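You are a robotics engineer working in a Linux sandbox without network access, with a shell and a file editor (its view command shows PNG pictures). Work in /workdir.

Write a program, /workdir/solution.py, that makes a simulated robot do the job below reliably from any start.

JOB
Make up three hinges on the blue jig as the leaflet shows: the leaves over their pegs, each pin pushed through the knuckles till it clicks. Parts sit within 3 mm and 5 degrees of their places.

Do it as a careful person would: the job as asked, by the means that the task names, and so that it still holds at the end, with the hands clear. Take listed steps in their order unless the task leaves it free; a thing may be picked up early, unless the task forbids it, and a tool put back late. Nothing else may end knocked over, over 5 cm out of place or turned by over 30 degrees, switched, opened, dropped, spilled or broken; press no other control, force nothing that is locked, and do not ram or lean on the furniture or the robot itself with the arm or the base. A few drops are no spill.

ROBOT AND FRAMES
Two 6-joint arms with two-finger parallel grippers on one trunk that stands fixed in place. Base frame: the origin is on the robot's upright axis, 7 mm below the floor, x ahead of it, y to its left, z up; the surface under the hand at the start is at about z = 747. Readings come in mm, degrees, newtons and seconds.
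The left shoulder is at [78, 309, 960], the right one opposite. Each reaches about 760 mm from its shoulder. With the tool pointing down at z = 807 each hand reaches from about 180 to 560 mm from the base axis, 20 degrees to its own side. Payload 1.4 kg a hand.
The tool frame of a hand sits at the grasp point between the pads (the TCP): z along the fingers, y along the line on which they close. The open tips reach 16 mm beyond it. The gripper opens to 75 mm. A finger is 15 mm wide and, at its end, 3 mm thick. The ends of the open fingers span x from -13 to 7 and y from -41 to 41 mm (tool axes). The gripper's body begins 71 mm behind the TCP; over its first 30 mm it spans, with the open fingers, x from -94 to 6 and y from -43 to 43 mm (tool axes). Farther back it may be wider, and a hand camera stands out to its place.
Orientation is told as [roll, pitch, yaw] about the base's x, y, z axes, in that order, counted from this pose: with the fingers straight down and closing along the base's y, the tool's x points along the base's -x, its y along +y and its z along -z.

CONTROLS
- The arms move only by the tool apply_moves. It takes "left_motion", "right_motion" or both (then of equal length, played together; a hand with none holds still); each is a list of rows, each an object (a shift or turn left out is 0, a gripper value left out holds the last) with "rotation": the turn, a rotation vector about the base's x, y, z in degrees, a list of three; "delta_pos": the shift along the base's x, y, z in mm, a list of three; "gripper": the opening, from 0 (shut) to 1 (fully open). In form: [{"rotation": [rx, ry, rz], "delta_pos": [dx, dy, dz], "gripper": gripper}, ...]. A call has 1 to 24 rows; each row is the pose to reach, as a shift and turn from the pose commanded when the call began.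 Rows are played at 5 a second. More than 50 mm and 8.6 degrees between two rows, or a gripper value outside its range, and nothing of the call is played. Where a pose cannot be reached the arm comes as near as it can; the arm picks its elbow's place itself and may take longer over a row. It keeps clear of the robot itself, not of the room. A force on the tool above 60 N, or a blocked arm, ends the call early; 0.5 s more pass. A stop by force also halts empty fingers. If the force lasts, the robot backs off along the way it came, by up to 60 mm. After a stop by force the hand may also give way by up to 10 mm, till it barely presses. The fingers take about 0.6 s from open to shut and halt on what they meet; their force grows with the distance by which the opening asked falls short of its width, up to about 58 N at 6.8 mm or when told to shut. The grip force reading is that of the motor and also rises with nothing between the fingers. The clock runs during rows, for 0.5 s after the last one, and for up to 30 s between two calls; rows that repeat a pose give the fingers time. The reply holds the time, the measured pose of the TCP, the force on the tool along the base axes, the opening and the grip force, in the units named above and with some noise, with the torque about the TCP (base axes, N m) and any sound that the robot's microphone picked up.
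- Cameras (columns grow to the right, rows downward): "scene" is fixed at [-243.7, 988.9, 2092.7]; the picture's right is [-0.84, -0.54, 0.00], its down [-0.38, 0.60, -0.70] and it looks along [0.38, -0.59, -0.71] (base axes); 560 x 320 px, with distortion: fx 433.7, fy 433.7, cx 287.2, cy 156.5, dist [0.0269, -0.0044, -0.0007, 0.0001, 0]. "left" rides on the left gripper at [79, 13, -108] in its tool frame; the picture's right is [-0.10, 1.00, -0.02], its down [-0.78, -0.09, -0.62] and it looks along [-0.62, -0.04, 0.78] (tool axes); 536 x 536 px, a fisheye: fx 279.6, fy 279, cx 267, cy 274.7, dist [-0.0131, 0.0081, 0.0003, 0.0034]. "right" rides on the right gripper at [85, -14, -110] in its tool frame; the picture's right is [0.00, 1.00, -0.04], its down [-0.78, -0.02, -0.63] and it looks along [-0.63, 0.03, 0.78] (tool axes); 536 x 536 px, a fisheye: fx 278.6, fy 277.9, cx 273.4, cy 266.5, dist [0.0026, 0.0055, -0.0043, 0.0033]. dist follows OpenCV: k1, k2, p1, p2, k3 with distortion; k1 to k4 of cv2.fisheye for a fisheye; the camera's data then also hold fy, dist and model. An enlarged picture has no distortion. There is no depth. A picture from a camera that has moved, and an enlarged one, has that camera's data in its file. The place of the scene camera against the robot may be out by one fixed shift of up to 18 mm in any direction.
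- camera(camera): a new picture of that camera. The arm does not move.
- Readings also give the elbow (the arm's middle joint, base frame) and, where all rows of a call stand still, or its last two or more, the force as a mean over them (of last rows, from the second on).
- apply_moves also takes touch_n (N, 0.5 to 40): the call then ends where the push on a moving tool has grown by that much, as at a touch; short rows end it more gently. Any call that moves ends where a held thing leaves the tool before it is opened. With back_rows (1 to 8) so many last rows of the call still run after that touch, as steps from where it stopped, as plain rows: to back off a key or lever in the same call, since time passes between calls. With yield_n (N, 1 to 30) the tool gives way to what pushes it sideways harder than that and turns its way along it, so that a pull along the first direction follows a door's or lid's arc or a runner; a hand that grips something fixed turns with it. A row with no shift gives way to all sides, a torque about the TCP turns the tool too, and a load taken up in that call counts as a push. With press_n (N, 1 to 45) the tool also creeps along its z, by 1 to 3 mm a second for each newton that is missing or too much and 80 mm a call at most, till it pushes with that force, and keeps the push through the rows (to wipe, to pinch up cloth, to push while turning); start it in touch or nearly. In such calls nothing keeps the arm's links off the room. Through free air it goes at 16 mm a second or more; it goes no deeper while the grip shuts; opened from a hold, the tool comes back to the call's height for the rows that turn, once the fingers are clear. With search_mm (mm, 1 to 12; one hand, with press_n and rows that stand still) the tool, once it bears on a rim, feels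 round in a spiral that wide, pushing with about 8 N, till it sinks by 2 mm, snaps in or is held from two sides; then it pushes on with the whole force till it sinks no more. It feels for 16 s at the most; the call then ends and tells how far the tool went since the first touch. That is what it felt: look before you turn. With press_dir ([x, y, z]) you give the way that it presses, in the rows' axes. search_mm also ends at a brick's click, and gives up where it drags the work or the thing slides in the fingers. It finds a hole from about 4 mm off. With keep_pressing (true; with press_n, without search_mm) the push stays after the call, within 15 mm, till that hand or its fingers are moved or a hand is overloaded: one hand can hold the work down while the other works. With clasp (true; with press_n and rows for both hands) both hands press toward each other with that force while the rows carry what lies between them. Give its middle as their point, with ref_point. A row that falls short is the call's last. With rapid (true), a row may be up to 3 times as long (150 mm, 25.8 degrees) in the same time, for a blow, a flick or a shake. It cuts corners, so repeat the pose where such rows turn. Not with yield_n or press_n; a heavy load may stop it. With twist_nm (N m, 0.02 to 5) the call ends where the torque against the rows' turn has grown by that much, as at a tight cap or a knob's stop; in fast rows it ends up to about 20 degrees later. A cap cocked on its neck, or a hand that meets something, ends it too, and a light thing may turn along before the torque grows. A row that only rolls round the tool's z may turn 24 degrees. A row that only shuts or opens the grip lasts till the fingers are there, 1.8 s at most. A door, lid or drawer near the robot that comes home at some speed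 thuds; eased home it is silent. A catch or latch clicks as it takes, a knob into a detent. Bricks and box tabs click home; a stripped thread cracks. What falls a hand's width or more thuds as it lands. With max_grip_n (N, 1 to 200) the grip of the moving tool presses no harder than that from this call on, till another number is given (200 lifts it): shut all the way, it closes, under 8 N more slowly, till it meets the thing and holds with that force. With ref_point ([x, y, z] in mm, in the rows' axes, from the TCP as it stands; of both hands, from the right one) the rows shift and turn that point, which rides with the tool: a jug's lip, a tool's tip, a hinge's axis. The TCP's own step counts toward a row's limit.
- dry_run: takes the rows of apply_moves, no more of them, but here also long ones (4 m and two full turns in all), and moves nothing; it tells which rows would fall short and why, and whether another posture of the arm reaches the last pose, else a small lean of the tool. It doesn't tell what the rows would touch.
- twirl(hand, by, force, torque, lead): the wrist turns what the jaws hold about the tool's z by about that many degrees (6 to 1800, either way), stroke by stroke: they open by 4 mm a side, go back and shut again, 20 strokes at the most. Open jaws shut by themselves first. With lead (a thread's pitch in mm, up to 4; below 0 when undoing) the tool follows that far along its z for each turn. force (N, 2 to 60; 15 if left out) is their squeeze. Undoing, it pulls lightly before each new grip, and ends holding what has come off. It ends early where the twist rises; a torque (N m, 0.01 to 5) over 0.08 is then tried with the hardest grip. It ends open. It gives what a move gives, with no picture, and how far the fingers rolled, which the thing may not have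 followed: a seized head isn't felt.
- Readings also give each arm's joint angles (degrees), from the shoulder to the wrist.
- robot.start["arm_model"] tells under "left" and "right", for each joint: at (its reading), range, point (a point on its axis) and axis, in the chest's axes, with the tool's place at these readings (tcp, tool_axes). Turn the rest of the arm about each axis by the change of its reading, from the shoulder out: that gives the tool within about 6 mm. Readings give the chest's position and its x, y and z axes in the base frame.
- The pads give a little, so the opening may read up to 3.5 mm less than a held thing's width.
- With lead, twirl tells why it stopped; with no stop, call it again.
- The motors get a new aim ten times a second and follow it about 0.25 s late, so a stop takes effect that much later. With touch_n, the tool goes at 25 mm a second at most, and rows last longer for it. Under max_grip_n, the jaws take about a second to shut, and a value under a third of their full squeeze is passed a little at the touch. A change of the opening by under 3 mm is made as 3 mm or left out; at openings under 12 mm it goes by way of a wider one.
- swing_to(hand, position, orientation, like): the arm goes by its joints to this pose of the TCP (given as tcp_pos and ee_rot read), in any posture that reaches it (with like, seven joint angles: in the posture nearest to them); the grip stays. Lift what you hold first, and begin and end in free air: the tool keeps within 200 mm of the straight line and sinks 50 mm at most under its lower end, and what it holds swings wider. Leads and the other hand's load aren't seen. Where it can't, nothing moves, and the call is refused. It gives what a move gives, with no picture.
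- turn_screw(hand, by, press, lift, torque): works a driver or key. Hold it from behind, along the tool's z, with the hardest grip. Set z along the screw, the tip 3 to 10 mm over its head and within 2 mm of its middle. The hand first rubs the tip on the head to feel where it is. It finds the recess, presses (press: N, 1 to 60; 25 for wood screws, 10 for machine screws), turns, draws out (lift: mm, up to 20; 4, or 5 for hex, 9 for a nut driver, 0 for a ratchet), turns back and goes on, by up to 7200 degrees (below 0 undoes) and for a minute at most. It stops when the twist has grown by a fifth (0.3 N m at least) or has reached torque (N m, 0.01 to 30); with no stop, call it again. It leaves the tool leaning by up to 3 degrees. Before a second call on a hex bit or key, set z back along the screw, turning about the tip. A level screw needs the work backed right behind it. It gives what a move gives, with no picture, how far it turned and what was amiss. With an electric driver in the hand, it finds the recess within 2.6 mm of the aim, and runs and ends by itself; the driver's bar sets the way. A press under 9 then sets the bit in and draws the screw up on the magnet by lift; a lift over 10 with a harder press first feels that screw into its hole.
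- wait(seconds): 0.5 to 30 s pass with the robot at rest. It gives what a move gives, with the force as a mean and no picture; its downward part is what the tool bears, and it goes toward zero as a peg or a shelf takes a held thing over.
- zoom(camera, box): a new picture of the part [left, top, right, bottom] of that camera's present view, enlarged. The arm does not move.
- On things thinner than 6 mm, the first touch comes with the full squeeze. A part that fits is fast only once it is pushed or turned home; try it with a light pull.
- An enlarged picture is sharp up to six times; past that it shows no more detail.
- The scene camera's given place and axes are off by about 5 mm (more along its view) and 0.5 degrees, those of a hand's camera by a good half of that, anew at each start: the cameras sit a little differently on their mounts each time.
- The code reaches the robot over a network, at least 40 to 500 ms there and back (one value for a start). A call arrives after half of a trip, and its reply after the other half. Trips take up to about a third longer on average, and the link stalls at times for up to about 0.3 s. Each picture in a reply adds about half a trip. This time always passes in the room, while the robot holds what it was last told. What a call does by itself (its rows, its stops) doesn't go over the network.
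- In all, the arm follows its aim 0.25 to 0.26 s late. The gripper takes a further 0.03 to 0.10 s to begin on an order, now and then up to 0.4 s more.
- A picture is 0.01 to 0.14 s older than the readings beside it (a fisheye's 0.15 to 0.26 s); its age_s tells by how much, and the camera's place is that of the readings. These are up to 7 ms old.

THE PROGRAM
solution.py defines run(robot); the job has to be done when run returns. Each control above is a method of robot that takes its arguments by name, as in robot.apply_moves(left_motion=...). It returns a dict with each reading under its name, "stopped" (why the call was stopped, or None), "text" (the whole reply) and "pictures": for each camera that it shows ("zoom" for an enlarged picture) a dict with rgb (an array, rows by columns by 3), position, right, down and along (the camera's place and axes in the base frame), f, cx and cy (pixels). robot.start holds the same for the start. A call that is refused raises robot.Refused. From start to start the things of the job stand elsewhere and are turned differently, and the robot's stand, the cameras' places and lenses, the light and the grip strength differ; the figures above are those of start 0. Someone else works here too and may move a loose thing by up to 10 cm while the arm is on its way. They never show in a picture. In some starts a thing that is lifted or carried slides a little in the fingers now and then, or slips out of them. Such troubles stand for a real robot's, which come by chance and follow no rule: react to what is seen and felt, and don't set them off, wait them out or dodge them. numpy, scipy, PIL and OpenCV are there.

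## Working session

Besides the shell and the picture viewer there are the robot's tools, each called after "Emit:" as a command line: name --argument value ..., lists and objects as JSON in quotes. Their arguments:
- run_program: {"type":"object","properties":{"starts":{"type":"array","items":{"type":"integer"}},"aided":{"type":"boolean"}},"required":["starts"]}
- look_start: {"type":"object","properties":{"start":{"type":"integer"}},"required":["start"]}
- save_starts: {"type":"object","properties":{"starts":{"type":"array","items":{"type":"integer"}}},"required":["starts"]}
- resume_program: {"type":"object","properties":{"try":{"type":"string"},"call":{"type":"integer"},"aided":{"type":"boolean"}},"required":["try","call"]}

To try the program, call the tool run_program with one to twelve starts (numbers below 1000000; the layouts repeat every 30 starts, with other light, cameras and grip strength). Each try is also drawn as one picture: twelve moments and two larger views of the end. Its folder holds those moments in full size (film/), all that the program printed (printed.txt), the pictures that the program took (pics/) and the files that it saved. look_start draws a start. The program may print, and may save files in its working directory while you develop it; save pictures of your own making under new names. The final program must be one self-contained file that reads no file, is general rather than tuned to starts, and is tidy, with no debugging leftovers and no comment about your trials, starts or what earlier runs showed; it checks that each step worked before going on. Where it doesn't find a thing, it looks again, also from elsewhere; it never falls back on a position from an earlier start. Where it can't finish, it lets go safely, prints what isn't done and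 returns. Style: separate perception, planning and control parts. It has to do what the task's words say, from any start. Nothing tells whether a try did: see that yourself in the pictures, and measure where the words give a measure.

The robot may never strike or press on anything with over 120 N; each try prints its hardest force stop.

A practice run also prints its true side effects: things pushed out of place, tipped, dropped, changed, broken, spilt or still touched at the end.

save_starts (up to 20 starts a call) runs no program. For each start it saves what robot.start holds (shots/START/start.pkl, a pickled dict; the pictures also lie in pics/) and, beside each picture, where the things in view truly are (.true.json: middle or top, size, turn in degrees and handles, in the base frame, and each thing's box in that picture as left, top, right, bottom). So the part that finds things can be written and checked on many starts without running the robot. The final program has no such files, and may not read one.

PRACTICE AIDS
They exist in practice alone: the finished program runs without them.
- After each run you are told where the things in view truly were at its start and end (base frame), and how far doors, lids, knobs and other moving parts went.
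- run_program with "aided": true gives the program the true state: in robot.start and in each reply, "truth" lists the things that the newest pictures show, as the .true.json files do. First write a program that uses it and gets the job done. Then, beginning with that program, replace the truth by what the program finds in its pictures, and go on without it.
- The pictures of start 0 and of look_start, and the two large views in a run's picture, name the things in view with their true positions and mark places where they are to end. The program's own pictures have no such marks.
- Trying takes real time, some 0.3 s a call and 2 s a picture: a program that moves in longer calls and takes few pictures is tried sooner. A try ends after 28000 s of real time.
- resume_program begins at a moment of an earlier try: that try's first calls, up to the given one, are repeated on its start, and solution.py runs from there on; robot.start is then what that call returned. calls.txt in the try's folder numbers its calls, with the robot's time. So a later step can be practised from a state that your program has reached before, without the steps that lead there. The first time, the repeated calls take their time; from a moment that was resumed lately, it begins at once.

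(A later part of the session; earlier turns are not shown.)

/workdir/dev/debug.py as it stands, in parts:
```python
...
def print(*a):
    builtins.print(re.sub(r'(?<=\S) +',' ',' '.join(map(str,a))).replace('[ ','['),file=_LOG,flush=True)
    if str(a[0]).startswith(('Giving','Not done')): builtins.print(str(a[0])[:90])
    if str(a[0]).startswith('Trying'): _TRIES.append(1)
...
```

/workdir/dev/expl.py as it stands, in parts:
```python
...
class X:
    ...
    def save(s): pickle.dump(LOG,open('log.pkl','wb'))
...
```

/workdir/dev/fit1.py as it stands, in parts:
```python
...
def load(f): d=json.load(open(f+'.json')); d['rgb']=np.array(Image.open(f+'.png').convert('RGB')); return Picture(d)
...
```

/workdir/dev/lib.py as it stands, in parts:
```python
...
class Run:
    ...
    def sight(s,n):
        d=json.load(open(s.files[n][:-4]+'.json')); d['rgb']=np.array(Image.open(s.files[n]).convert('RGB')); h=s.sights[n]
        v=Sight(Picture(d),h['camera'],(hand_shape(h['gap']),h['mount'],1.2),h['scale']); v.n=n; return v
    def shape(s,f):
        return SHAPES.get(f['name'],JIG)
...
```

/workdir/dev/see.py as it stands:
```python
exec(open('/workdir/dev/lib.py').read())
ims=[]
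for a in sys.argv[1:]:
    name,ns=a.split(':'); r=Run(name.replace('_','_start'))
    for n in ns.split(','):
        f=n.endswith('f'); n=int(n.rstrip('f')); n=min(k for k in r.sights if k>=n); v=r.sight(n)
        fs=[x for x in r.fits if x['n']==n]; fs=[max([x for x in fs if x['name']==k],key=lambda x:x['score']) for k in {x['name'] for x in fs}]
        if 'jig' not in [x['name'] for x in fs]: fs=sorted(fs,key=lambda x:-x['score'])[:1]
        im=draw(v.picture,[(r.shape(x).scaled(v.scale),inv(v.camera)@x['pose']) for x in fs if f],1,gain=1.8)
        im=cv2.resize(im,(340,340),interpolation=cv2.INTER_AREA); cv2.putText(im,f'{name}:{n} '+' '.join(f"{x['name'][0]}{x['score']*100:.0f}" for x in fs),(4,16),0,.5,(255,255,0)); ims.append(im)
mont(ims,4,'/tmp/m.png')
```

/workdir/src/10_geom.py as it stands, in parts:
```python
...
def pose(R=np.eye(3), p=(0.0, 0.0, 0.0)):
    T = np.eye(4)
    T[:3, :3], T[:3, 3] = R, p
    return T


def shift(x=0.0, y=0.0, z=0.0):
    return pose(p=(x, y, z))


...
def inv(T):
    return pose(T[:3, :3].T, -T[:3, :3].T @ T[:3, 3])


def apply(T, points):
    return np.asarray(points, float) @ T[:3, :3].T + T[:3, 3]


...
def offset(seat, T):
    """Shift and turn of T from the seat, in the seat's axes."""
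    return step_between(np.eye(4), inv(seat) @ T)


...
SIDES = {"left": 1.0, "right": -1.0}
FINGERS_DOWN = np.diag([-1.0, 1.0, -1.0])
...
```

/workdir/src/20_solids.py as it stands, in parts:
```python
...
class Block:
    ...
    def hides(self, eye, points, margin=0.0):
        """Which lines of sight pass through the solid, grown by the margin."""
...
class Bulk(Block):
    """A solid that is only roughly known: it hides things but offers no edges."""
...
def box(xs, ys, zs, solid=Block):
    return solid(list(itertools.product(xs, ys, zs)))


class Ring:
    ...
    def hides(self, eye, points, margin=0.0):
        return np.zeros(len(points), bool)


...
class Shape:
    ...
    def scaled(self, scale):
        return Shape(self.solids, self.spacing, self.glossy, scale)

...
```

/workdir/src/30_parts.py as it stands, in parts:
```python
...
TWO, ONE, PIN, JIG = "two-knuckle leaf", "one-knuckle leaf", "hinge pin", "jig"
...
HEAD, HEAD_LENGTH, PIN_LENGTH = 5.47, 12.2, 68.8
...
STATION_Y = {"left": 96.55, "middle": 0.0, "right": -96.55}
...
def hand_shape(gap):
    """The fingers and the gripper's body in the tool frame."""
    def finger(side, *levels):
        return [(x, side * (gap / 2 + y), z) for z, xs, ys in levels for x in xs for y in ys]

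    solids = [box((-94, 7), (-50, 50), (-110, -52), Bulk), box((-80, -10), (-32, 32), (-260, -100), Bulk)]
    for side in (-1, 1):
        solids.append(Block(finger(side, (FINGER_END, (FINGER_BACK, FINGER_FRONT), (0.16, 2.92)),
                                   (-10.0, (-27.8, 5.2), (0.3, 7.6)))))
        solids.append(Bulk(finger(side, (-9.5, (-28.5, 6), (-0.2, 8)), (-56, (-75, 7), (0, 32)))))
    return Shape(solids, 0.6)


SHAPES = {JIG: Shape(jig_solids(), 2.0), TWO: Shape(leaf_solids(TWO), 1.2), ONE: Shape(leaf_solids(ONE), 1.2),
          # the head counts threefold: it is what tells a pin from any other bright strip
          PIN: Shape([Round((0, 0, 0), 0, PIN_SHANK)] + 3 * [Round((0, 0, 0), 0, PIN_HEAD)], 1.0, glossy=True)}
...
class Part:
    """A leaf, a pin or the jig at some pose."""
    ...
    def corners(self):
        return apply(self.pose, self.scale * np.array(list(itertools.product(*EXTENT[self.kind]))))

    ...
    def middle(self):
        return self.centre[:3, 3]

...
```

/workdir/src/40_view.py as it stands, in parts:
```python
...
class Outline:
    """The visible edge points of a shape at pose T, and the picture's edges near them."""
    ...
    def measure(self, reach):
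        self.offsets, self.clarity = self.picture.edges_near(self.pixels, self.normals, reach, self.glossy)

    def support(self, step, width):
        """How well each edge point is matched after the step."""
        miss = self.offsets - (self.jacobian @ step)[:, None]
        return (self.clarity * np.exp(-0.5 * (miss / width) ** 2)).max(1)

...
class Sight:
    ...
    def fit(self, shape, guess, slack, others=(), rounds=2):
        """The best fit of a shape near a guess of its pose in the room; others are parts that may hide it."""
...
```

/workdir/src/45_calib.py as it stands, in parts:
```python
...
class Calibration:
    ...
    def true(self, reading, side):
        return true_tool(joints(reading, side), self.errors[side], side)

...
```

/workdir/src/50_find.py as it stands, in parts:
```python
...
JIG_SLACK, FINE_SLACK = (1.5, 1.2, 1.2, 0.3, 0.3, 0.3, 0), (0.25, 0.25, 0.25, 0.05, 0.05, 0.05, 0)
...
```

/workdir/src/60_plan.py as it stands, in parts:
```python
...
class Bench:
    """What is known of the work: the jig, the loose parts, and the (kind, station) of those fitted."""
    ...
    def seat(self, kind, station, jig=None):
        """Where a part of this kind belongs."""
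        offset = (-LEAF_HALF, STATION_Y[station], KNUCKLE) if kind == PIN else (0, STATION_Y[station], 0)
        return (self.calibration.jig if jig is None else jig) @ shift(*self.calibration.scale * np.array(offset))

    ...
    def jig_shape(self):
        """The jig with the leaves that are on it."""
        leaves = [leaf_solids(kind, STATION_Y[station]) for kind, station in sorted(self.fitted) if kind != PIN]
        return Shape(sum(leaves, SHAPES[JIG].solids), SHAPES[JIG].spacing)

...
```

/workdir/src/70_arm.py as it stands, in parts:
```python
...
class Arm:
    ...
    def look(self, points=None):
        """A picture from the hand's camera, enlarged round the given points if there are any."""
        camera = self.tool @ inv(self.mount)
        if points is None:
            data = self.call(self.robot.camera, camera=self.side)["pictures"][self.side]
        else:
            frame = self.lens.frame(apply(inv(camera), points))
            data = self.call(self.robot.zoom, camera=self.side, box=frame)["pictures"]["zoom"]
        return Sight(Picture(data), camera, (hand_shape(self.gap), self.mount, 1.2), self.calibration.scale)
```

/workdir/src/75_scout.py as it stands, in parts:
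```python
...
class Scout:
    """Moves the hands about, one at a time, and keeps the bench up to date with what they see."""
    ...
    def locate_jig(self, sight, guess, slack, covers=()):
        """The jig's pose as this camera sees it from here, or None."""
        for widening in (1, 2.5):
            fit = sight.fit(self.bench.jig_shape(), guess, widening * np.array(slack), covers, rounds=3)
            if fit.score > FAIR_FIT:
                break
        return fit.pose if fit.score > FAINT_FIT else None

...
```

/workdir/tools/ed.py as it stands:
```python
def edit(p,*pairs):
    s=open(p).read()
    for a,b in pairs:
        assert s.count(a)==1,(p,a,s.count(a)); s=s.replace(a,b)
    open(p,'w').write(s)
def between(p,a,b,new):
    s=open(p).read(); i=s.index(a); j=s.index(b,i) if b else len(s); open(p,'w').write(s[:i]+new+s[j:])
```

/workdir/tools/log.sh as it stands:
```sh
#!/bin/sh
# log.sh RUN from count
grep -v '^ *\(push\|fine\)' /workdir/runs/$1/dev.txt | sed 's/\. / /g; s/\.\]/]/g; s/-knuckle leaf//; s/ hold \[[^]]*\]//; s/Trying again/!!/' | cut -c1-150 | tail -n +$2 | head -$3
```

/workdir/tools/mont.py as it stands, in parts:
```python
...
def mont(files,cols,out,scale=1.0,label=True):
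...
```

```bash
cd /workdir && ls runs | tr '\n' ' ' | cut -c1-1500; cat > dev/feedstat.py <<'EOF'
exec(open('/workdir/dev/lib.py').read())
np.set_printoptions(precision=1,suppress=True,linewidth=200)
rows=[]
for d in sorted(sum([glob.glob(f'/workdir/runs/{p}_*') for p in sys.argv[1:]],[])):
    if not os.path.exists(d+'/log.pkl'): continue
    r=Run(os.path.basename(d)); b=Bench(); k=b.calibration; k.errors,k.mounts,k.jig,k.scale=r.cal
    F=collections.defaultdict(list)
    for f in r.fits: F[f['n']].append(f)
    for n in sorted(r.sights):
        names=[f['name'] for f in F[n]]
        if PIN in names and 'jig' in names and n+1 in r.sights and r.sights[n]['gap']<15:
            h=r.sights[n]; side=h['side']; tool=h['camera']@h['mount']
            hold=inv(tool)@max([f for f in F[n] if f['name']==PIN],key=lambda f:f['score'])['pose']
            fj=[f for f in F[n] if f['name']=='jig'][-1]; jig=fj['pose'] if fj['score']>0.6 else F[n+1][-1]['pose']
            m=n+2; P=[]
            while m in r.calls and m not in r.sights:
                rep=r.calls[m][2]; R=Rotation.from_euler("xyz",rep[f"{side}_ee_rot"],degrees=True).as_matrix(); T=pose(R@FINGERS_DOWN,rep[f"{side}_tcp_pos"])
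                tip=k.true(T,side)@hold@shift(PIN_LENGTH*k.scale)
                P.append(min((offset(b.seat(PIN,st,jig),tip)[:3] for st in STATION_Y),key=np.linalg.norm)); m+=1
            if len(P)>=3: rows.append((os.path.basename(d),n,len(P)-2,P[-3],P[-2],P[-1]))
A=np.array([np.r_[x[2],x[3],x[4],x[5]] for x in rows]); ok=(A[:,7]>8)&(np.abs(A[:,9])<4)
print(len(A),'feeds',ok.sum(),'ok; settle calls',A[:,0].mean())
print('after settle',A[:,1:4].mean(0),A[:,1:4].std(0)); print('at mouth',A[:,4:7].mean(0),A[:,4:7].std(0)); print('change',(A[:,4:7]-A[:,1:4]).mean(0),(A[:,4:7]-A[:,1:4]).std(0))
for x,o in zip(rows,ok):
    if not o: print(x[0],x[1],x[2],x[3],x[4],x[5])
print('ok z',np.sort(A[ok,6])); print('ok y',np.sort(A[ok,5]))
EOF
python dev/feedstat.py 014 015 016 019 020
```

```text
002_start1 003_start4 004_start4 005_start4 006_start4 007_start4 008_start0 008_start1 008_start10 008_start11 008_start14 008_start2 008_start3 008_start5 008_start6 008_start7 008_start8 008_start9 009_start0 009_start5 009_start8 010_start0 010_start1 010_start2 011_start0 011_start1 011_start2 011_start3 012_start3 012_start4 012_start5 012_start6 012_start7 012_start8 013_start0 013_start10 013_start4 013_start7 013_start8 013_start9 014_start10 015_start10 015_start14 015_start3 015_start4 015_start5 015_start9 016_start1 016_start11 016_start12 016_start13 016_start15 016_start16 016_start2 016_start6 017_start17 017_start18 017_start19 017_start37 018_start30 018_start32 018_start33 018_start35 018_start38 018_start39 018_start42 018_start44 018_start47 018_start49 019_start1 019_start11 019_start12 019_start13 019_start15 019_start16 019_start4 019_start6 020_start1 020_start12 020_start13 020_start16 020_start3 020_start6 020_start8 020_start9 
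103 feeds 51 ok; settle calls 4.572815533980583
after settle [-4.3 -0.1 -0.3] [0.5 0.5 0.8]
at mouth [ 3.2  0.1 -0.4] [0.8 0.8 1.1]
change [ 7.5  0.2 -0.1] [0.9 0.7 1.1]
015_start9 300 8 [-5.  -1.3 -0.4] [ 1.5 -2.2  2.3] [ 2.2 -3.  -5.2]
015_start9 314 8 [-4.9 -1.   0.5] [ 2.2 -0.2 -0.7] [ 9.1 -0.8 -5.3]
016_start2 335 4 [-4.  -0.2  0.5] [ 3.2  0.  -1.5] [ 6.2  0.4 -4. ]
016_start2 345 8 [-5.   0.1 -1.2] [3.3 0.6 0.7] [ 7.7  1.2 -2.5]
016_start2 359 3 [-3.4 -0.3  1.2] [3.3 0.5 0.1] [ 7.2  1.5 -3.2]
016_start2 368 6 [-4.7  0.4 -1.1] [ 3.6  0.6 -0.1] [ 7.6  1.4 -2.9]
016_start2 380 1 [-4.2  0.9  0.3] [ 3.5  1.1 -0.3] [ 5.9  1.2 -2.8]
016_start2 387 1 [-4.1 -1.1 -0.1] [ 4.  -0.2 -0. ] [ 7.3  0.8 -1.3]
016_start2 408 1 [-4.1  0.2 -1.2] [ 4.1  0.2 -1.3] [ 6.3  1.  -1.7]
016_start2 438 5 [-4.2 -0.3  0.1] [4.4 0.4 1.3] [ 6.5  1.1 -2.3]
016_start2 449 5 [-4.6  0.2 -0.3] [ 3.4  0.6 -0.2] [ 7.5  1.2 -2.5]
016_start2 460 1 [-4.4  0.1  0.6] [3.3 0.3 0.3] [ 7.7  1.1 -2.2]
016_start2 467 3 [-3.7  0.2 -0.3] [ 3.   0.5 -1.9] [ 6.6  1.4 -2.6]
016_start2 483 1 [-4.2 -0.4  0.2] [ 3.1  0.1 -0.8] [ 7.5  1.3 -2.4]
016_start2 490 2 [-3.1 -0.   1.2] [3.5 0.7 0.8] [ 7.1  1.5 -2. ]
016_start2 498 3 [-4.5 -0.2 -1.4] [ 4.   0.4 -1.5] [ 6.8  1.  -1.8]
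016_start2 526 8 [-4.6 -0.1 -0.8] [4.2 0.5 1. ] [ 5.6  0.9 -3.1]
016_start2 540 1 [-3.7  0.6  0.3] [ 3.5  0.4 -0.4] [ 6.8  1.8 -3. ]
016_start2 547 1 [-4.8 -0.2  0.2] [4.6 0.1 0.7] [ 6.6  1.4 -2.6]
016_start2 554 3 [-3.9  0.1 -0.2] [ 3.7  0.1 -0.9] [ 6.5  0.9 -2.3]
016_start2 570 2 [-4.3 -1.1  0.4] [ 3.4 -0.4  0.3] [ 6.4  1.1 -1.8]
016_start2 578 1 [-4.3 -0.1  1.1] [ 2.9  1.1 -0.2] [ 6.4  1.9 -1.5]
016_start2 585 5 [-3.9  0.6 -1.2] [ 3.5  0.5 -0.1] [ 6.6  1.5 -1.1]
016_start2 617 4 [-3.4 -0.4  0.6] [4.  0.4 1.1] [ 6.1  0.5 -2.3]
016_start2 627 6 [-3.9 -0.2 -0. ] [ 3.1  0.6 -0.2] [ 7.1  1.6 -3.1]
016_start2 639 4 [-4.4  0.5  0.6] [3.7 0.5 0.7] [ 7.5  0.9 -2.2]
016_start2 649 1 [-3.7  0.  -0.4] [ 3.4  0.7 -1. ] [ 6.8  2.3 -2.5]
016_start2 656 2 [-4.5  0.7 -0.2] [3.5 1.2 0.3] [ 6.8  1.7 -1.4]
016_start2 664 1 [-4.2 -0.9  0.1] [ 3.2  0.2 -1.3] [ 7.1  1.1 -2.2]
016_start2 671 2 [-4.5 -0.1  0.7] [3.8 0.4 0.7] [ 7.7  1.4 -1.5]
016_start2 679 2 [-3.9 -0.1 -1.3] [ 4.   0.7 -1. ] [ 7.6  1.6 -1. ]
016_start2 710 1 [-3.8  0.1 -0.1] [ 2.5  1.6 -0.2] [ 5.9  1.8 -2.6]
016_start2 717 6 [-4.5  0.1 -0.6] [3.3 0.4 0.3] [ 7.   1.4 -1.5]
016_start2 729 2 [-4.7  0.2  0.9] [4.5 0.6 0.9] [ 7.7  1.4 -2.6]
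016_start2 737 1 [-3.8  0.2 -1. ] [ 3.3  1.9 -1.1] [ 7.4  2.1 -2.6]
016_start2 744 6 [-4.4  0.1 -0.1] [ 3.2  1.3 -0.4] [ 6.7  1.7 -2.3]
019_start15 463 8 [-4.2 -1.  -0.9] [ 1.4 -1.8 -2.8] [ 7.6 -4.4 -7.2]
019_start15 477 8 [-5.6 -1.6 -3.8] [ 1.8 -0.6 -4. ] [ 8.3 -1.3 -6.4]
020_start8 567 8 [-5.2  0.4 -1.3] [ 3.2 -0.4 -1.4] [ 3.9 -2.9 -8.2]
020_start8 581 4 [-4.2 -0.6  0.1] [ 1.7  0.9 -1.2] [ 3.5 -1.2 -7.7]
020_start8 591 8 [-4.7  0.2 -0.5] [ 3.3  0.7 -0.6] [ 3.8 -1.5 -7.8]
020_start8 605 8 [-4.4 -0.  -1.8] [ 2.5  0.4 -2.1] [ 3.  -2.1 -8.5]
020_start8 619 6 [-4.3  1.1 -0.3] [ 2.7  2.3 -1.4] [ 3.1 -0.9 -8.4]
020_start8 631 3 [-4.1 -0.  -0.5] [ 2.7 -0.1 -2.6] [ 9.9 -1.9 -6.8]
020_start8 640 1 [-3.   0.3  1.3] [ 2.3  0.  -1.1] [ 3.5 -1.6 -7.4]
020_start8 647 8 [-4.6  0.6 -2. ] [ 2.4  0.8 -2.7] [ 3.6 -1.5 -7.9]
020_start8 689 8 [-5.   0.3 -1.6] [3.3 0.6 0. ] [ 3.9 -1.3 -6.9]
020_start8 703 8 [-4.3  0.8 -0.9] [ 2.   1.6 -1.2] [ 3.6 -1.2 -7.4]
020_start8 717 5 [-4.5 -0.1  0.1] [ 3.1  0.4 -0.8] [ 3.7 -1.4 -7.5]
020_start8 728 4 [-3.4  0.  -0.3] [ 3.   0.4 -2.4] [ 3.6 -1.2 -8.1]
020_start8 738 8 [-4.6  0.8 -0.9] [ 3.1  1.2 -2.9] [ 3.7 -0.9 -7.9]
020_start8 752 2 [-4.4 -0.  -0.3] [ 2.1  0.1 -1.1] [ 7.8  0.7 -7.3]
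ok z [-1.4 -1.4 -1.2 -1.2 -1.2 -1.2 -1.2 -1.2 -1.  -0.9 -0.9 -0.8 -0.8 -0.8 -0.8 -0.8 -0.7 -0.6 -0.5 -0.5 -0.5 -0.4 -0.4 -0.3 -0.3 -0.2 -0.  -0.   0.   0.   0.1  0.1  0.1  0.1  0.1  0.2  0.2  0.2  0.3
  0.4  0.5  0.6  0.7  0.8  0.9  1.   1.1  1.3  1.3  1.5  1.5]
ok y [-2.1 -1.8 -1.7 -1.3 -1.3 -1.1 -1.1 -1.  -0.9 -0.8 -0.8 -0.8 -0.8 -0.7 -0.7 -0.6 -0.5 -0.5 -0.4 -0.3 -0.3 -0.3 -0.3 -0.2 -0.2 -0.2 -0.2 -0.2 -0.1 -0.  -0.   0.   0.   0.   0.1  0.1  0.2  0.2  0.2
  0.3  0.3  0.4  0.4  0.5  0.6  0.7  0.8  0.9  1.2  1.2  1.3]
```

```bash
cd /workdir && grep 'entered\|place_pin\|place_leaf\|seated' runs/016_start2/dev.txt | cut -c1-100 | head -24; for d in runs/01[4569]_* runs/020_*; do awk -v d=$d '/fine/{n++} /place_leaf/{if(n>0) s=s" "n; n=0} /place_pin/{n=0} END{printf "%s:%s; ", substr(d,6), s}' $d/dev.txt; done
```

```text
[68-69] 123s place_leaf two right 
[88-89] 150s place_leaf two right 
   seated? 0.86 [0.1 -0.3 0.4 -0.2 0.1 0.1]
[108-126] 197s place_leaf two right j73 t86 j73 j82 j85 t86
   seated? 0.79 [-0.2 0.1 -0.1 -0. -0. 0.1]
[138-156] 242s place_leaf two left j62 t83 j66 j76 j80 t79
   seated? 0.82 [0.2 -0.3 0. 0.1 -0. 0.1]
[165-183] 279s place_leaf two middle j62 t82 j66 j75 j77 t82
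[194-195] 302s place_leaf one middle 
[209-210] 324s place_leaf one middle 
   seated? 0.69 [-0.5 0.2 0.3 -0.2 0.1 0. ]
[224-242] 366s place_leaf one right j68 o83 j72 j80 j81 o69
   seated? 0.71 [-0.3 -0. -0.1 -0. 0.1 0.2]
[253-267] 407s place_leaf one left j57 j57 o77 j69 j67 j71 o71
   seated? 0.7 [-0.2 0.2 -0.1 -0.1 -0.2 0.1]
[279-302] 460s place_leaf one middle j69 o80 j67 j82 o81 j71 j84 j79 o70
[312-313] 479s place_pin middle 
   entered? [5. -0.2 -3.9 0.3 1.8 -0.5] [6.2 0.4 -4. 0.4 1.9 -0.3]
   entered? [1.9 0.7 1.3 0.7 1.5 -0.3] [7.7 1.2 -2.5 0.3 1.6 -0.4]
   entered? [4.1 -0.1 -0.7 1.1 1.4 -0.4] [7.2 1.5 -3.2 0.7 1.7 -0.3]
   entered? [7. -2.7 -2.7 0.6 1.1 -0.4] [7.6 1.4 -2.9 0.5 1.7 -0.3]
   entered? [6.2 -2.4 -3. 0.6 1.9 -0.6] [5.9 1.2 -2.8 0.7 2.1 -0.3]
   entered? [4.1 -1.5 0.1 0.4 1.8 -0.5] [7.3 0.8 -1.3 0.5 1.8 -0.3]
   entered? [6.2 -0.9 -0.7 0.4 1.7 -0.2] [8.8 1.4 -1.1 0.5 1.7 -0.1]
015_start10: 1 1 1 1 1 1; 015_start14: 1 1 1 1 1 1; 015_start3: 1 1 1 1 1 1; 015_start4: 1 1 1 1 2; 015_start5: 1 1 1 1 1 2; 015_start9: 1 1 5 1 1 1; 016_start1: 1 1 1 1 2; 016_start11: 1; 016_start12: 1 1; 016_start13: 1 1 1 1 1; 016_start15: 1 1 1 1 2 1 1 1 1 1 2; 016_start16: 1 1 1 4; 016_start2: 1 1 1 1 1 2; 016_start6: 1 1 1 1; 019_start1: 1 1 1 1 8 8 8 8 8 8 8 8 8 8 8 8 8 8 8 8 8 8 8 8 8; 019_start11: 1 1 1 4 1 1; 019_start12: 5 1 1 1 1 8 8 8 8 8 8 8 8 8 8 8 8 8 8 8 8 8 8 8 8 8 8 8; 019_start13: 1 1; 019_start15: 1 1 1 1 1 2; 019_start16: 1 1 1 2 1 5; 019_start4: 1 1 1 1 1 3; 019_start6: 1 1; 020_start1: 1 1 1 1; 020_start12: 1 1 1 1 2 1 1; 020_start13: 1 1 1 1 1 1; 020_start16: 1 1 1 1 2 5; 020_start3: 1 1 1 1 1 1; 020_start6: 1 1 1 1 1 1; 020_start8: 1 1 1 1 2 1 1; 020_start9: 1 1 1 1 1 4; awk: fatal: cannot open file `runs/014_start10/dev.txt' for reading: No such file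 or directory
```

```bash
cd /workdir && tools/log.sh 016_start2 1 300 | grep -v 'entered\|^   at' | awk '/^\[30[0-9]-/{p=1} p' | cut -c1-140 | head -30; python dev/see.py 016_2:316,335f,343,345f,357,408,438,526
```

```text
[303-311] 474s pick hin right p10 at [-100 -313 -7 0 0 0] gap-width -1.7 h77 h76 h83
[312-313] 479s place_pin middle 
!!: INJECTED drop
[317-318] 484s scan right h13 h24 h12 h25 h13 h21 h12 h23 h11 h20 h11 h26 h11 h37
[320-321] 488s scan right hin[-114 -62 -20 0 2 -7] h82
[322-331] 511s pick hin left p15 at [-114 -62 -20 0 2 -7] gap-width -1.4 h79 h82 h75
[332-414] 623s place_pin left h59 j60 j0 j62 h56 h58 j60 j0 j61 h56 h59 j61 j0 j64
!!: the pin does not find the bore
[416-423] 636s lower [-150 100 -19 0 0 8] -> [-150 100 -21 0 0 8] 
[424-434] 649s pick hin left p15 at [-150 100 -21 0 0 8] gap-width -1.7 h80 h82 h75
[435-506] 749s place_pin left j0 j59 j60 h56 h57 j59 j59 j0 j62 h55 h56 j61 j0 j61
!!: the pin does not find the bore
[508-514] 762s lower [-150 100 -19 0 0 8] -> [-150 100 -19 0 0 8] 
[515-522] 771s pick hin left p15 at [-150 100 -19 0 0 8] gap-width -1.7 h80 h80 h77
[523-595] 872s place_pin left j0 j59 j60 h61 h61 j60 j60 j0 j61 h58 h58 j60 j0 j62
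!!: the pin does not find the bore
[597-603] 884s lower [-150 100 -19 0 0 8] -> [-151 101 -20 0 0 8] 
[604-613] 895s pick hin left p15 at [-151 101 -20 0 0 8] gap-width -1.7 h80 h81 h74
[614-686] 996s place_pin left j59 j60 h62 h62 j61 j0 j60 j60 h60 h60 j62 j0 j59 j60
!!: the pin does not find the bore
[688-694] 1008s lower [-150 100 -19 0 0 8] -> [-149 101 -20 0 0 8] 
[695-706] 1022s pick hin left p15 at [-149 101 -20 0 0 8] gap-width -1.7 h81 h82 h76
      [788] ['heard: snap']
   seated? 0.62 [-0 -0 -0.1 0 -0.1 -0.2]
[707-793] 1137s place_pin left j46 j63 j68 h72 h72 h17 h19 h17 h15 h11 h11 h13 h10 h11
[794-803] 1156s pick hin right p10 at [-100 -269 -7 0 0 0] gap-width -1.4 h83 h82 h81
      [842] ['heard: snap']
   seated? 0.67 [-0.3 -0.3 -0 0 -0.1 -0 ]
[804-847] 1216s place_pin middle j63 j70 j75 h76 h22 h22 h16 h16 h13 h6 h7 h6 h5 h5
[848-857] 1230s pick hin right p10 at [-100 -226 -8 0 0 0] gap-width -1.4 h80 h76 h79
```

View /tmp/m.png

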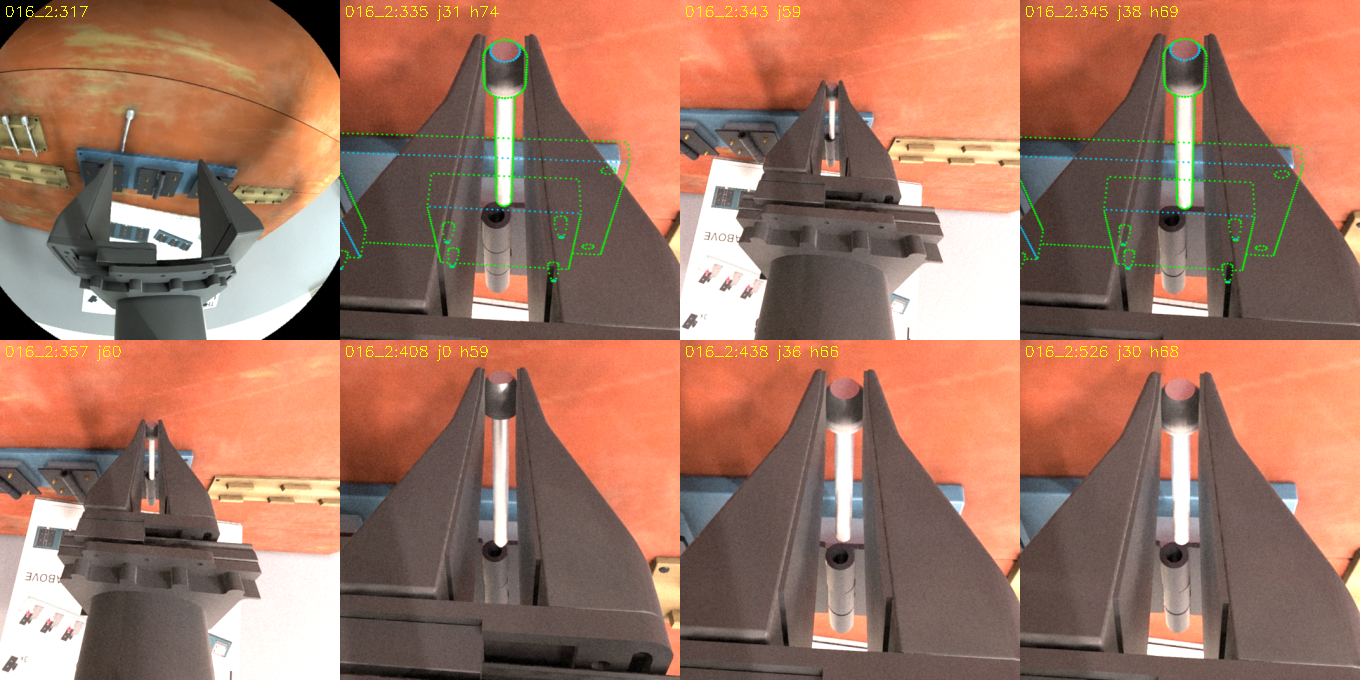

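```bash
cd /workdir && cat > /tmp/t.py <<'EOF'
exec(open('dev/lib.py').read())
np.set_printoptions(precision=1,suppress=True,linewidth=200)
r=Run('016_start2'); s=Scout.__new__(Scout); s.bench=b=Bench(); k=s.calibration=b.calibration; k.errors,k.mounts,k.jig,k.scale=r.cal
b.fitted={(kd,st) for kd in (TWO,ONE) for st in STATION_Y}
o=lambda T:offset(b.seat(PIN,'left'),b.seat(PIN,'left',T))
for n in (335,438,526,617,710):
    old=[f for f in r.fits if n-1<=f['n']<=n+1]
    print(n,'old',[(f['n'],round(f['score'],2),o(f['pose'])[:3]) for f in old if f['name']=='jig'])
    pin=Part(PIN,[f for f in old if f['name']==PIN][-1]['pose'],k.scale); v0,v1,v2=r.sight(n-2),r.sight(n),r.sight(n+1)
    p0=Part(PIN,v0.camera@inv(v1.camera)@pin.pose,k.scale)
    j=s.locate_jig(v0,k.jig,(3,4,3,.7,.7,.7,0),[p0]); print('  wide',o(j), round(v0.fit(b.jig_shape(),j,FINE_SLACK,[p0]).score,2))
    j=s.locate_jig(v2,j,JIG_SLACK,[pin]); print('  mid',o(j),round(v2.fit(b.jig_shape(),j,FINE_SLACK,[pin]).score,2)); f=v1.fit(b.jig_shape(),j,FINE_SLACK,[pin]); print('  fine',o(f.pose),round(f.score,2))
print([(f['n'],round(f['score'],2),o(f['pose'])) for f in r.fits if 744<f['n']<765 and f['name']=='jig'])
EOF
python /tmp/t.py; grep -h 'fine' runs/019_*/dev.txt runs/020_*/dev.txt | awk '{printf "%.1f\n",$2}' | sort | uniq -c
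```

```text
335 old [(336, np.float64(0.57), array([-3.7,  1.4,  2.9])), (336, np.float64(0.57), array([-4.1,  1.3,  3.2])), (335, np.float64(0.31), array([-4.1,  1.8,  3.1]))]
  wide [-1.2  1.8  2.3 -0.3 -0.2 -0.2] 0.51
  mid [-4.1  1.3  3.2  0.2 -0.3  0.4] 0.56
  fine [-4.1  1.9  3.1  0.2 -0.3  0.4] 0.32
438 old [(439, np.float64(0.57), array([-1.5, -0.1,  2.3])), (439, np.float64(0.57), array([-4.7,  1.6,  4.7])), (438, np.float64(0.36), array([-5.2,  1.9,  4. ]))]
  wide [ 0.7 -0.   0.4 -0.3 -0.5 -0.1] 0.53
  mid [-5.1  1.7  5.   0.5 -0.4  0.6] 0.57
  fine [-5.6  1.8  4.2  0.5 -0.4  0.6] 0.34
526 old [(527, np.float64(0.56), array([-3.6,  0.6,  3.1])), (527, np.float64(0.56), array([-3.7,  0.6,  3.1])), (526, np.float64(0.3), array([-3.9,  1.1,  2.8]))]
  wide [-3.2  1.3  3.7  0.2 -0.   0.3] 0.51
  mid [-3.6  0.5  3.1  0.3 -0.4  0.4] 0.56
  fine [-3.8  1.1  2.7  0.3 -0.4  0.4] 0.31
617 old [(618, np.float64(0.59), array([-1.1,  0.1,  1.3])), (618, np.float64(0.58), array([-4.5,  1.8,  3.6])), (617, np.float64(0.35), array([-4.5,  1.9,  3.7]))]
  wide [ 1.4  0.  -0.6 -0.5 -0.4 -0.3] 0.52
  mid [-4.4  1.8  3.5  0.3 -0.3  0.6] 0.58
  fine [-4.4  1.9  3.6  0.3 -0.3  0.6] 0.35
710 old [(711, np.float64(0.57), array([-2.9,  1.3,  2.4])), (711, np.float64(0.58), array([-4.1,  1.5,  3.3])), (710, np.float64(0.43), array([-4.1,  1.5,  3.2]))]
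  wide [-1.2  2.   1.5 -0.3  0.1 -0.2] 0.51
  mid [-4.   1.5  3.2  0.1 -0.2  0.5] 0.57
  fine [-4.1  1.5  3.2  0.1 -0.2  0.5] 0.43
[(745, np.float64(0.59), array([-5.4, -0.5,  4.3,  0.3, -0.3,  0.3])), (745, np.float64(0.59), array([-4.8, -0.8,  3.8,  0.2, -0.3,  0.2])), (754, np.float64(0.6), array([-2.1,  1.2,  2.5,  0.2, -0.2,  0.4])), (757, np.float64(0.6), array([-4.9, -0.5,  3.9,  0.1, -0.2,  0.1])), (757, np.float64(0.6), array([-4.6, -0.9,  3.1, -0.1, -0. ,  0.2])), (756, np.float64(0.46), array([-4.5, -1. ,  3.1, -0.1, -0. ,  0.2])), (763, np.float64(0.63), array([-0.7, -0.3,  1. ,  0. , -0.2,  0.2]))]
      4 0.0
      2 0.2
      2 0.3
    301 0.5
     56 0.6
     63 0.7
     80 0.8
```

```bash
cd /workdir && cat > /tmp/t2.py <<'EOF'
exec(open('/tmp/t.py').read().split('for n in (335')[0])
print(k.scale, open(r.dir+'/dev.txt').read()[:420])
n=335; old=[f for f in r.fits if n-1<=f['n']<=n+1]
pin=Part(PIN,[f for f in old if f['name']==PIN][-1]['pose'],k.scale); v=r.sight(336); j=[f for f in old if f['name']=='jig'][1]['pose']
def sup(v,shape,T,others,z=3):
    cov=[v.hand]+[(SHAPES[p.kind].scaled(v.scale),inv(v.camera)@p.pose,.8) for p in others]
    ol=Outline(v.picture,shape.scaled(v.scale),inv(v.camera)@T,cov); ol.measure(3); su=ol.support(np.zeros(6),1.0)
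    im=cv2.resize(np.clip(v.picture.rgb*1.5,0,255).astype(np.uint8),None,fx=z,fy=z,interpolation=cv2.INTER_CUBIC)
    for p,q in zip(ol.pixels,su): cv2.circle(im,tuple(((p+.5)*z).astype(int)),1,(int(255*(1-q)),int(255*q),0),-1)
    return im
im=sup(v,b.jig_shape(),j,[pin]); print(im.shape,v.picture.grain)
H=im.shape[0]; Image.fromarray(im[int(H*.28):int(H*.56),:int(H*.72)]).save('/tmp/m.png')
EOF
python /tmp/t2.py
```

```text
1.038980902665133 [4-20] 30s calibrate left scale 1.039 jig [473. -74. 761.] -9.6 err [0. -0.4 -0.3 1. -1.5 -0.5] j61 j61 j60 j74 j62 j62 j62 j62 j73 j61 j61 j61 j61 j67
[23-39] 65s calibrate right scale 1.039 jig [479. -68. 758.] -8.3 err [0.4 -0.5 0. -1.3 0.7 0.5] j72 j72 j72 j80 j73 j73 j73 j73 j79 j72 j72 j72 j72 j72
[41-46] 72s scan right one[49 -286 -13 -1 0 17] one[47 -367 -12 0 0 6] two[47 -224 -13 -1 0 -8] h40 h58 h30 h60 h38
(1608, 1608, 3) 0.3509608
```

View /tmp/m.png

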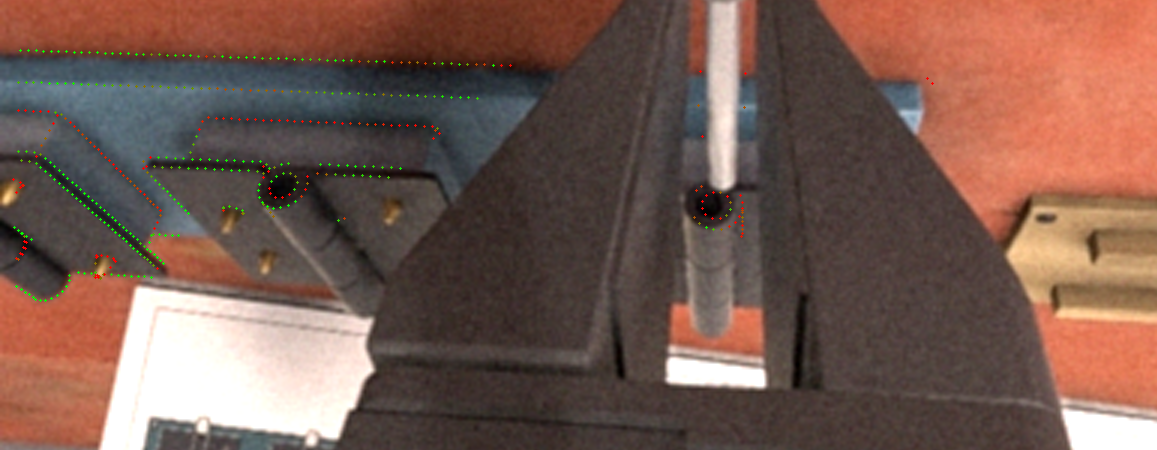

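```bash
cd /workdir && cat > dev/handmask.py <<'EOF'
exec(open('/workdir/dev/lib.py').read())
def mask(v,margin):
    W,H=v.picture.size; u,w=np.meshgrid(np.arange(W),np.arange(H))
    d=np.dstack([(u-v.picture.middle[0])/v.picture.focal[0],(w-v.picture.middle[1])/v.picture.focal[1],np.ones_like(u)]).reshape(-1,3)*500
    t=inv(v.hand[1]); return v.hand[0].hides(t[:3,3],apply(t,d),margin).reshape(H,W)
def pickpics(run):
    r=Run(run); out=[]
    for side in SIDES:
        for lo,hi in ((8,13),(26,33),(39,46),(70,80)):
            ns=[n for n,h in r.sights.items() if h['side']==side and lo<h['gap']<hi and h['zoom']]
            if ns: out.append(r.sight(min(ns,key=lambda n:json.load(open(r.files[n][:-4]+'.json'))['f'])))
    return out
if __name__=='__main__':
    ims=[]
    for v in pickpics(sys.argv[1]):
        im=np.clip(v.picture.rgb*1.8,0,255).astype(np.uint8).copy()
        cv2.drawContours(im,cv2.findContours(mask(v,1.2).astype(np.uint8),cv2.RETR_LIST,cv2.CHAIN_APPROX_NONE)[0],-1,(0,255,0),1); ims.append(im[90:440])
    mont([ims[i] for i in (0,1,2,4,5,6)],3,'/tmp/m.png')
EOF
python dev/handmask.py 020_start8
```

```text
(no output)
```

View /tmp/m.png

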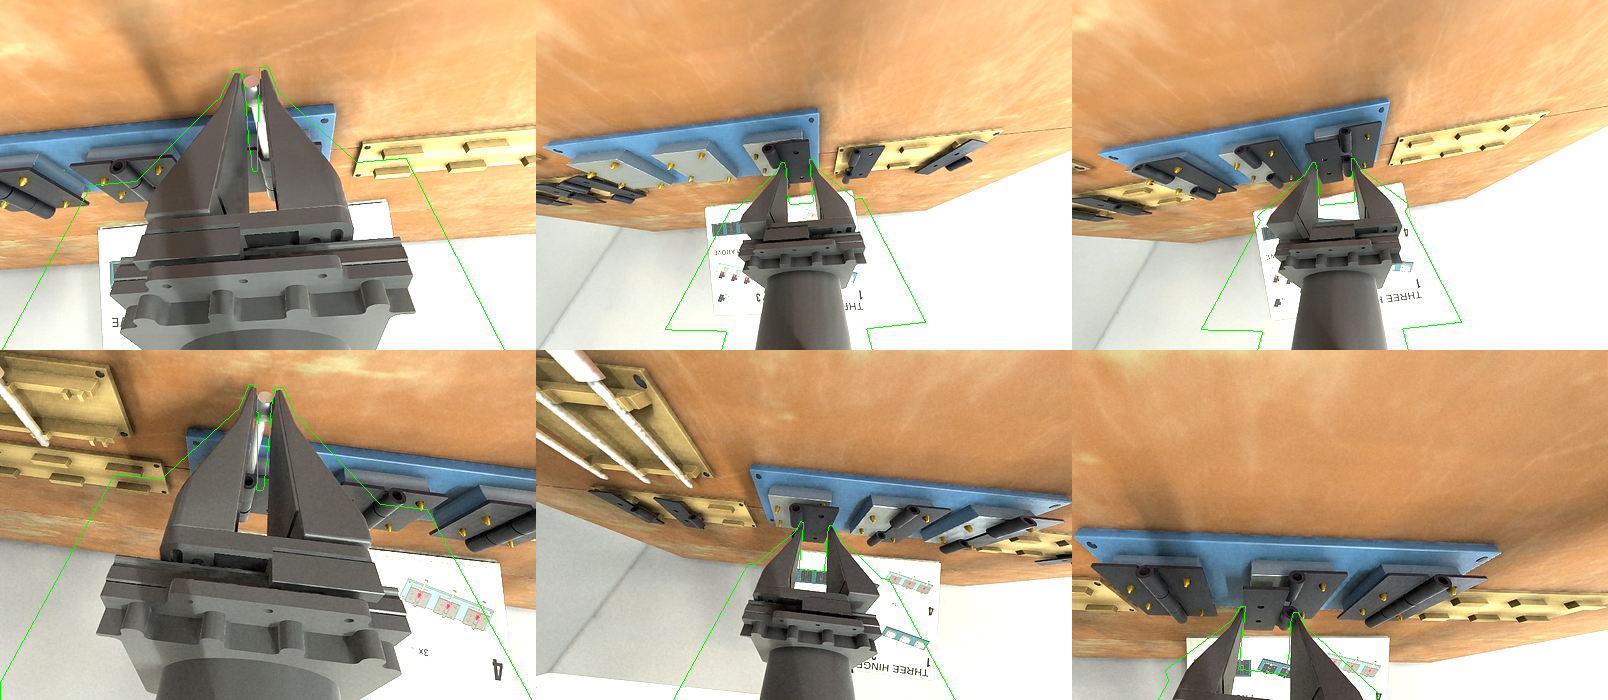

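```bash
cd /workdir && cat > /tmp/t3.py <<'EOF'
__name__='x'; exec(open('dev/handmask.py').read())
np.set_printoptions(precision=1,suppress=True,linewidth=200)
P=pickpics('020_start8')
for i,pts in ((0,[(268,70),(283,108),(318,148),(340,178),(348,210),(232,75),(205,112),(165,165),(146,200),(146,220),(262,211),(115,268),(410,250),(125,250),(398,238)]),(4,[(283,40),(305,80),(345,130),(368,170),(370,195),(250,38),(228,75),(185,120),(168,148),(160,178),(253,182),(115,206),(105,222),(400,232),(408,250)])):
    v=P[i]; t=inv(v.hand[1]); d=np.c_[(np.array(pts)+[0,90]-v.picture.middle)/v.picture.focal,np.ones(len(pts))]@t[:3,:3].T; e=t[:3,3]
    print((e+d*((5.5-e[0])/d[:,:1]))[:,1:].T, v.hand[0].solids[2].corners[0])
EOF
python /tmp/t3.py
```

```text
[[  9.   14.6  25.3  30.1  29.9  -9.  -18.5 -28.8 -31.3 -29.1   5.6 -33.4  42.3 -32.4  40.5]
 [ 14.  -17.2 -41.3 -54.7 -65.9  12.9 -14.8 -42.9 -57.  -64.1 -64.1 -77.5 -78.1 -72.8 -74.9]] [-6.  -5.5 15.2]
[[  9.1  16.7  27.8  31.3  29.4  -8.3 -16.8 -29.3 -32.1 -31.7  -4.9 -40.9 -41.7  34.3  34.7]
 [ 14.7 -15.6 -40.7 -55.7 -63.7  13.1 -17.9 -44.3 -56.  -65.8 -63.8 -74.6 -78.5 -72.8 -76.8]] [-6.  -5.5 15.2]
```

```bash
cd /workdir && cat > /tmp/e.py <<'EOF'
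exec(open('tools/ed.py').read())
edit('src/30_parts.py',("box((-94, 7), (-50, 50), (-110, -52), Bulk)","box((-94, 7), (-44, 44), (-110, -62), Bulk)"),
("""        solids.append(Bulk(finger(side, (-9.5, (-28.5, 6), (-0.2, 8)), (-56, (-75, 7), (0, 32)))))
""","""        solids.append(Bulk(finger(side, (-9.5, (-28.5, 6), (0.2, 8)), (-42, (-20, 6), (0.2, 24.5)),
                                  (-70, (-75, 7), (0.2, 28)))))
"""))
edit('src/70_arm.py',("self.mount, 1.2)","self.mount, 0.9)"))
EOF
python /tmp/e.py; sed -i "s/h\['mount'\],1.2)/h['mount'],0.9)/" dev/lib.py; sed -i 's/mask(v,1.2)/mask(v,0.9)/; s/for i in (0,1,2,4,5,6)\],3/for i in (0,3,4)],3/' dev/handmask.py; python dev/handmask.py 020_start8; python /tmp/t.py | grep -v old | head -15
```

```text
  wide [ 1.5 -0.2  0.3 -0.5 -0.4 -0.4] 0.48
  mid [ 0.6 -0.8  0.6 -0.2 -0.3 -0. ] 0.55
  fine [ 0.8 -0.7  0.7 -0.2 -0.3 -0. ] 0.65
  wide [ 1.2 -0.3  0.1 -0.3 -0.4 -0.2] 0.52
  mid [-0.4 -0.9  2.8  0.3 -0.6  0.2] 0.6
  fine [-1.  -0.9  2.   0.3 -0.6  0.4] 0.64
  wide [-2.9  1.2  3.4  0.1  0.1  0.2] 0.5
  mid [-4.6  0.8  3.9  0.5 -0.3  0.4] 0.56
  fine [-4.8  1.1  3.6  0.5 -0.3  0.4] 0.3
  wide [-0.2  2.1  0.7 -0.6  0.  -0.5] 0.5
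  mid [ 0.1 -0.8  1.5  0.3 -0.6  0.3] 0.59
  fine [-0.  -0.6  1.5  0.3 -0.6  0.4] 0.56
  wide [-0.9  2.   1.4 -0.3  0.1 -0.3] 0.5
  mid [-0.6 -0.8  1.9  0.1 -0.4  0.3] 0.55
  fine [-0.6 -0.9  2.   0.2 -0.4  0.4] 0.57
```

View /tmp/m.png

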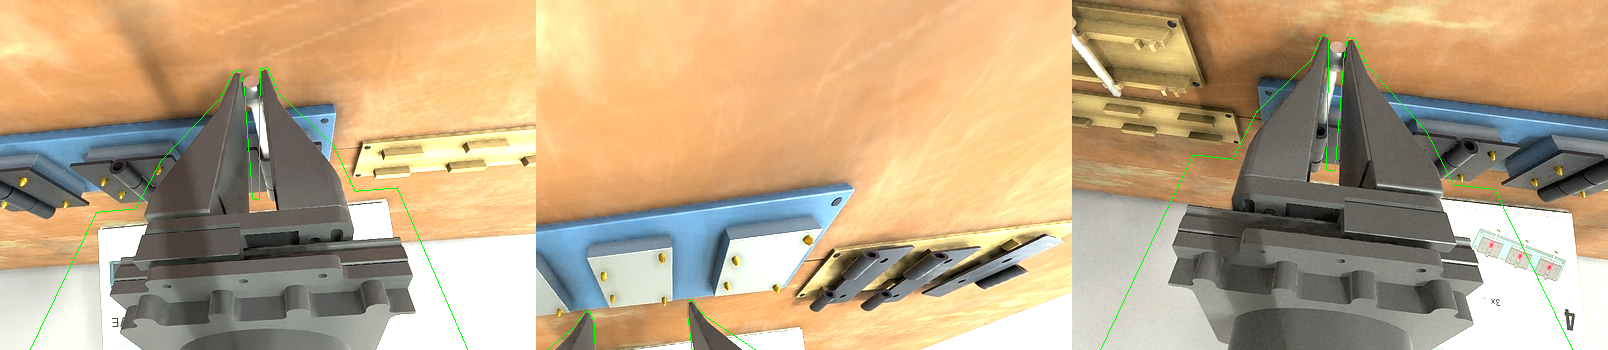

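```bash
cd /workdir && cat > /tmp/e.py <<'EOF'
exec(open('tools/ed.py').read())
edit('src/30_parts.py',
("""        solids.append(Bulk(finger(side, (-9.5, (-28.5, 6), (0.2, 8)), (-42, (-20, 6), (0.2, 24.5)),
                                  (-70, (-75, 7), (0.2, 28)))))
""","""        solids.append(Bulk(finger(side, (-9.5, (-28.5, 5.5), (0.4, 8)), (-42, (-20, 5.5), (1.6, 23.5)),
                                  (-70, (-75, 5.5), (2.6, 27)))))
"""))
EOF
python /tmp/e.py; cat > /tmp/t4.py <<'EOF'
__name__='x'; exec(open('dev/handmask.py').read())
ims=[]
for run,n in (('020_start8',581),('016_start2',335),('016_start2',408)):
    v=Run(run).sight(n); im=np.clip(v.picture.rgb*1.8,0,255).astype(np.uint8).copy()
    cv2.drawContours(im,cv2.findContours(mask(v,0.9).astype(np.uint8),cv2.RETR_LIST,cv2.CHAIN_APPROX_NONE)[0],-1,(0,255,0),1); ims.append(im[:,60:480])
mont(ims,3,'/tmp/m.png')
EOF
python /tmp/t4.py
```

```text
(no output)
```

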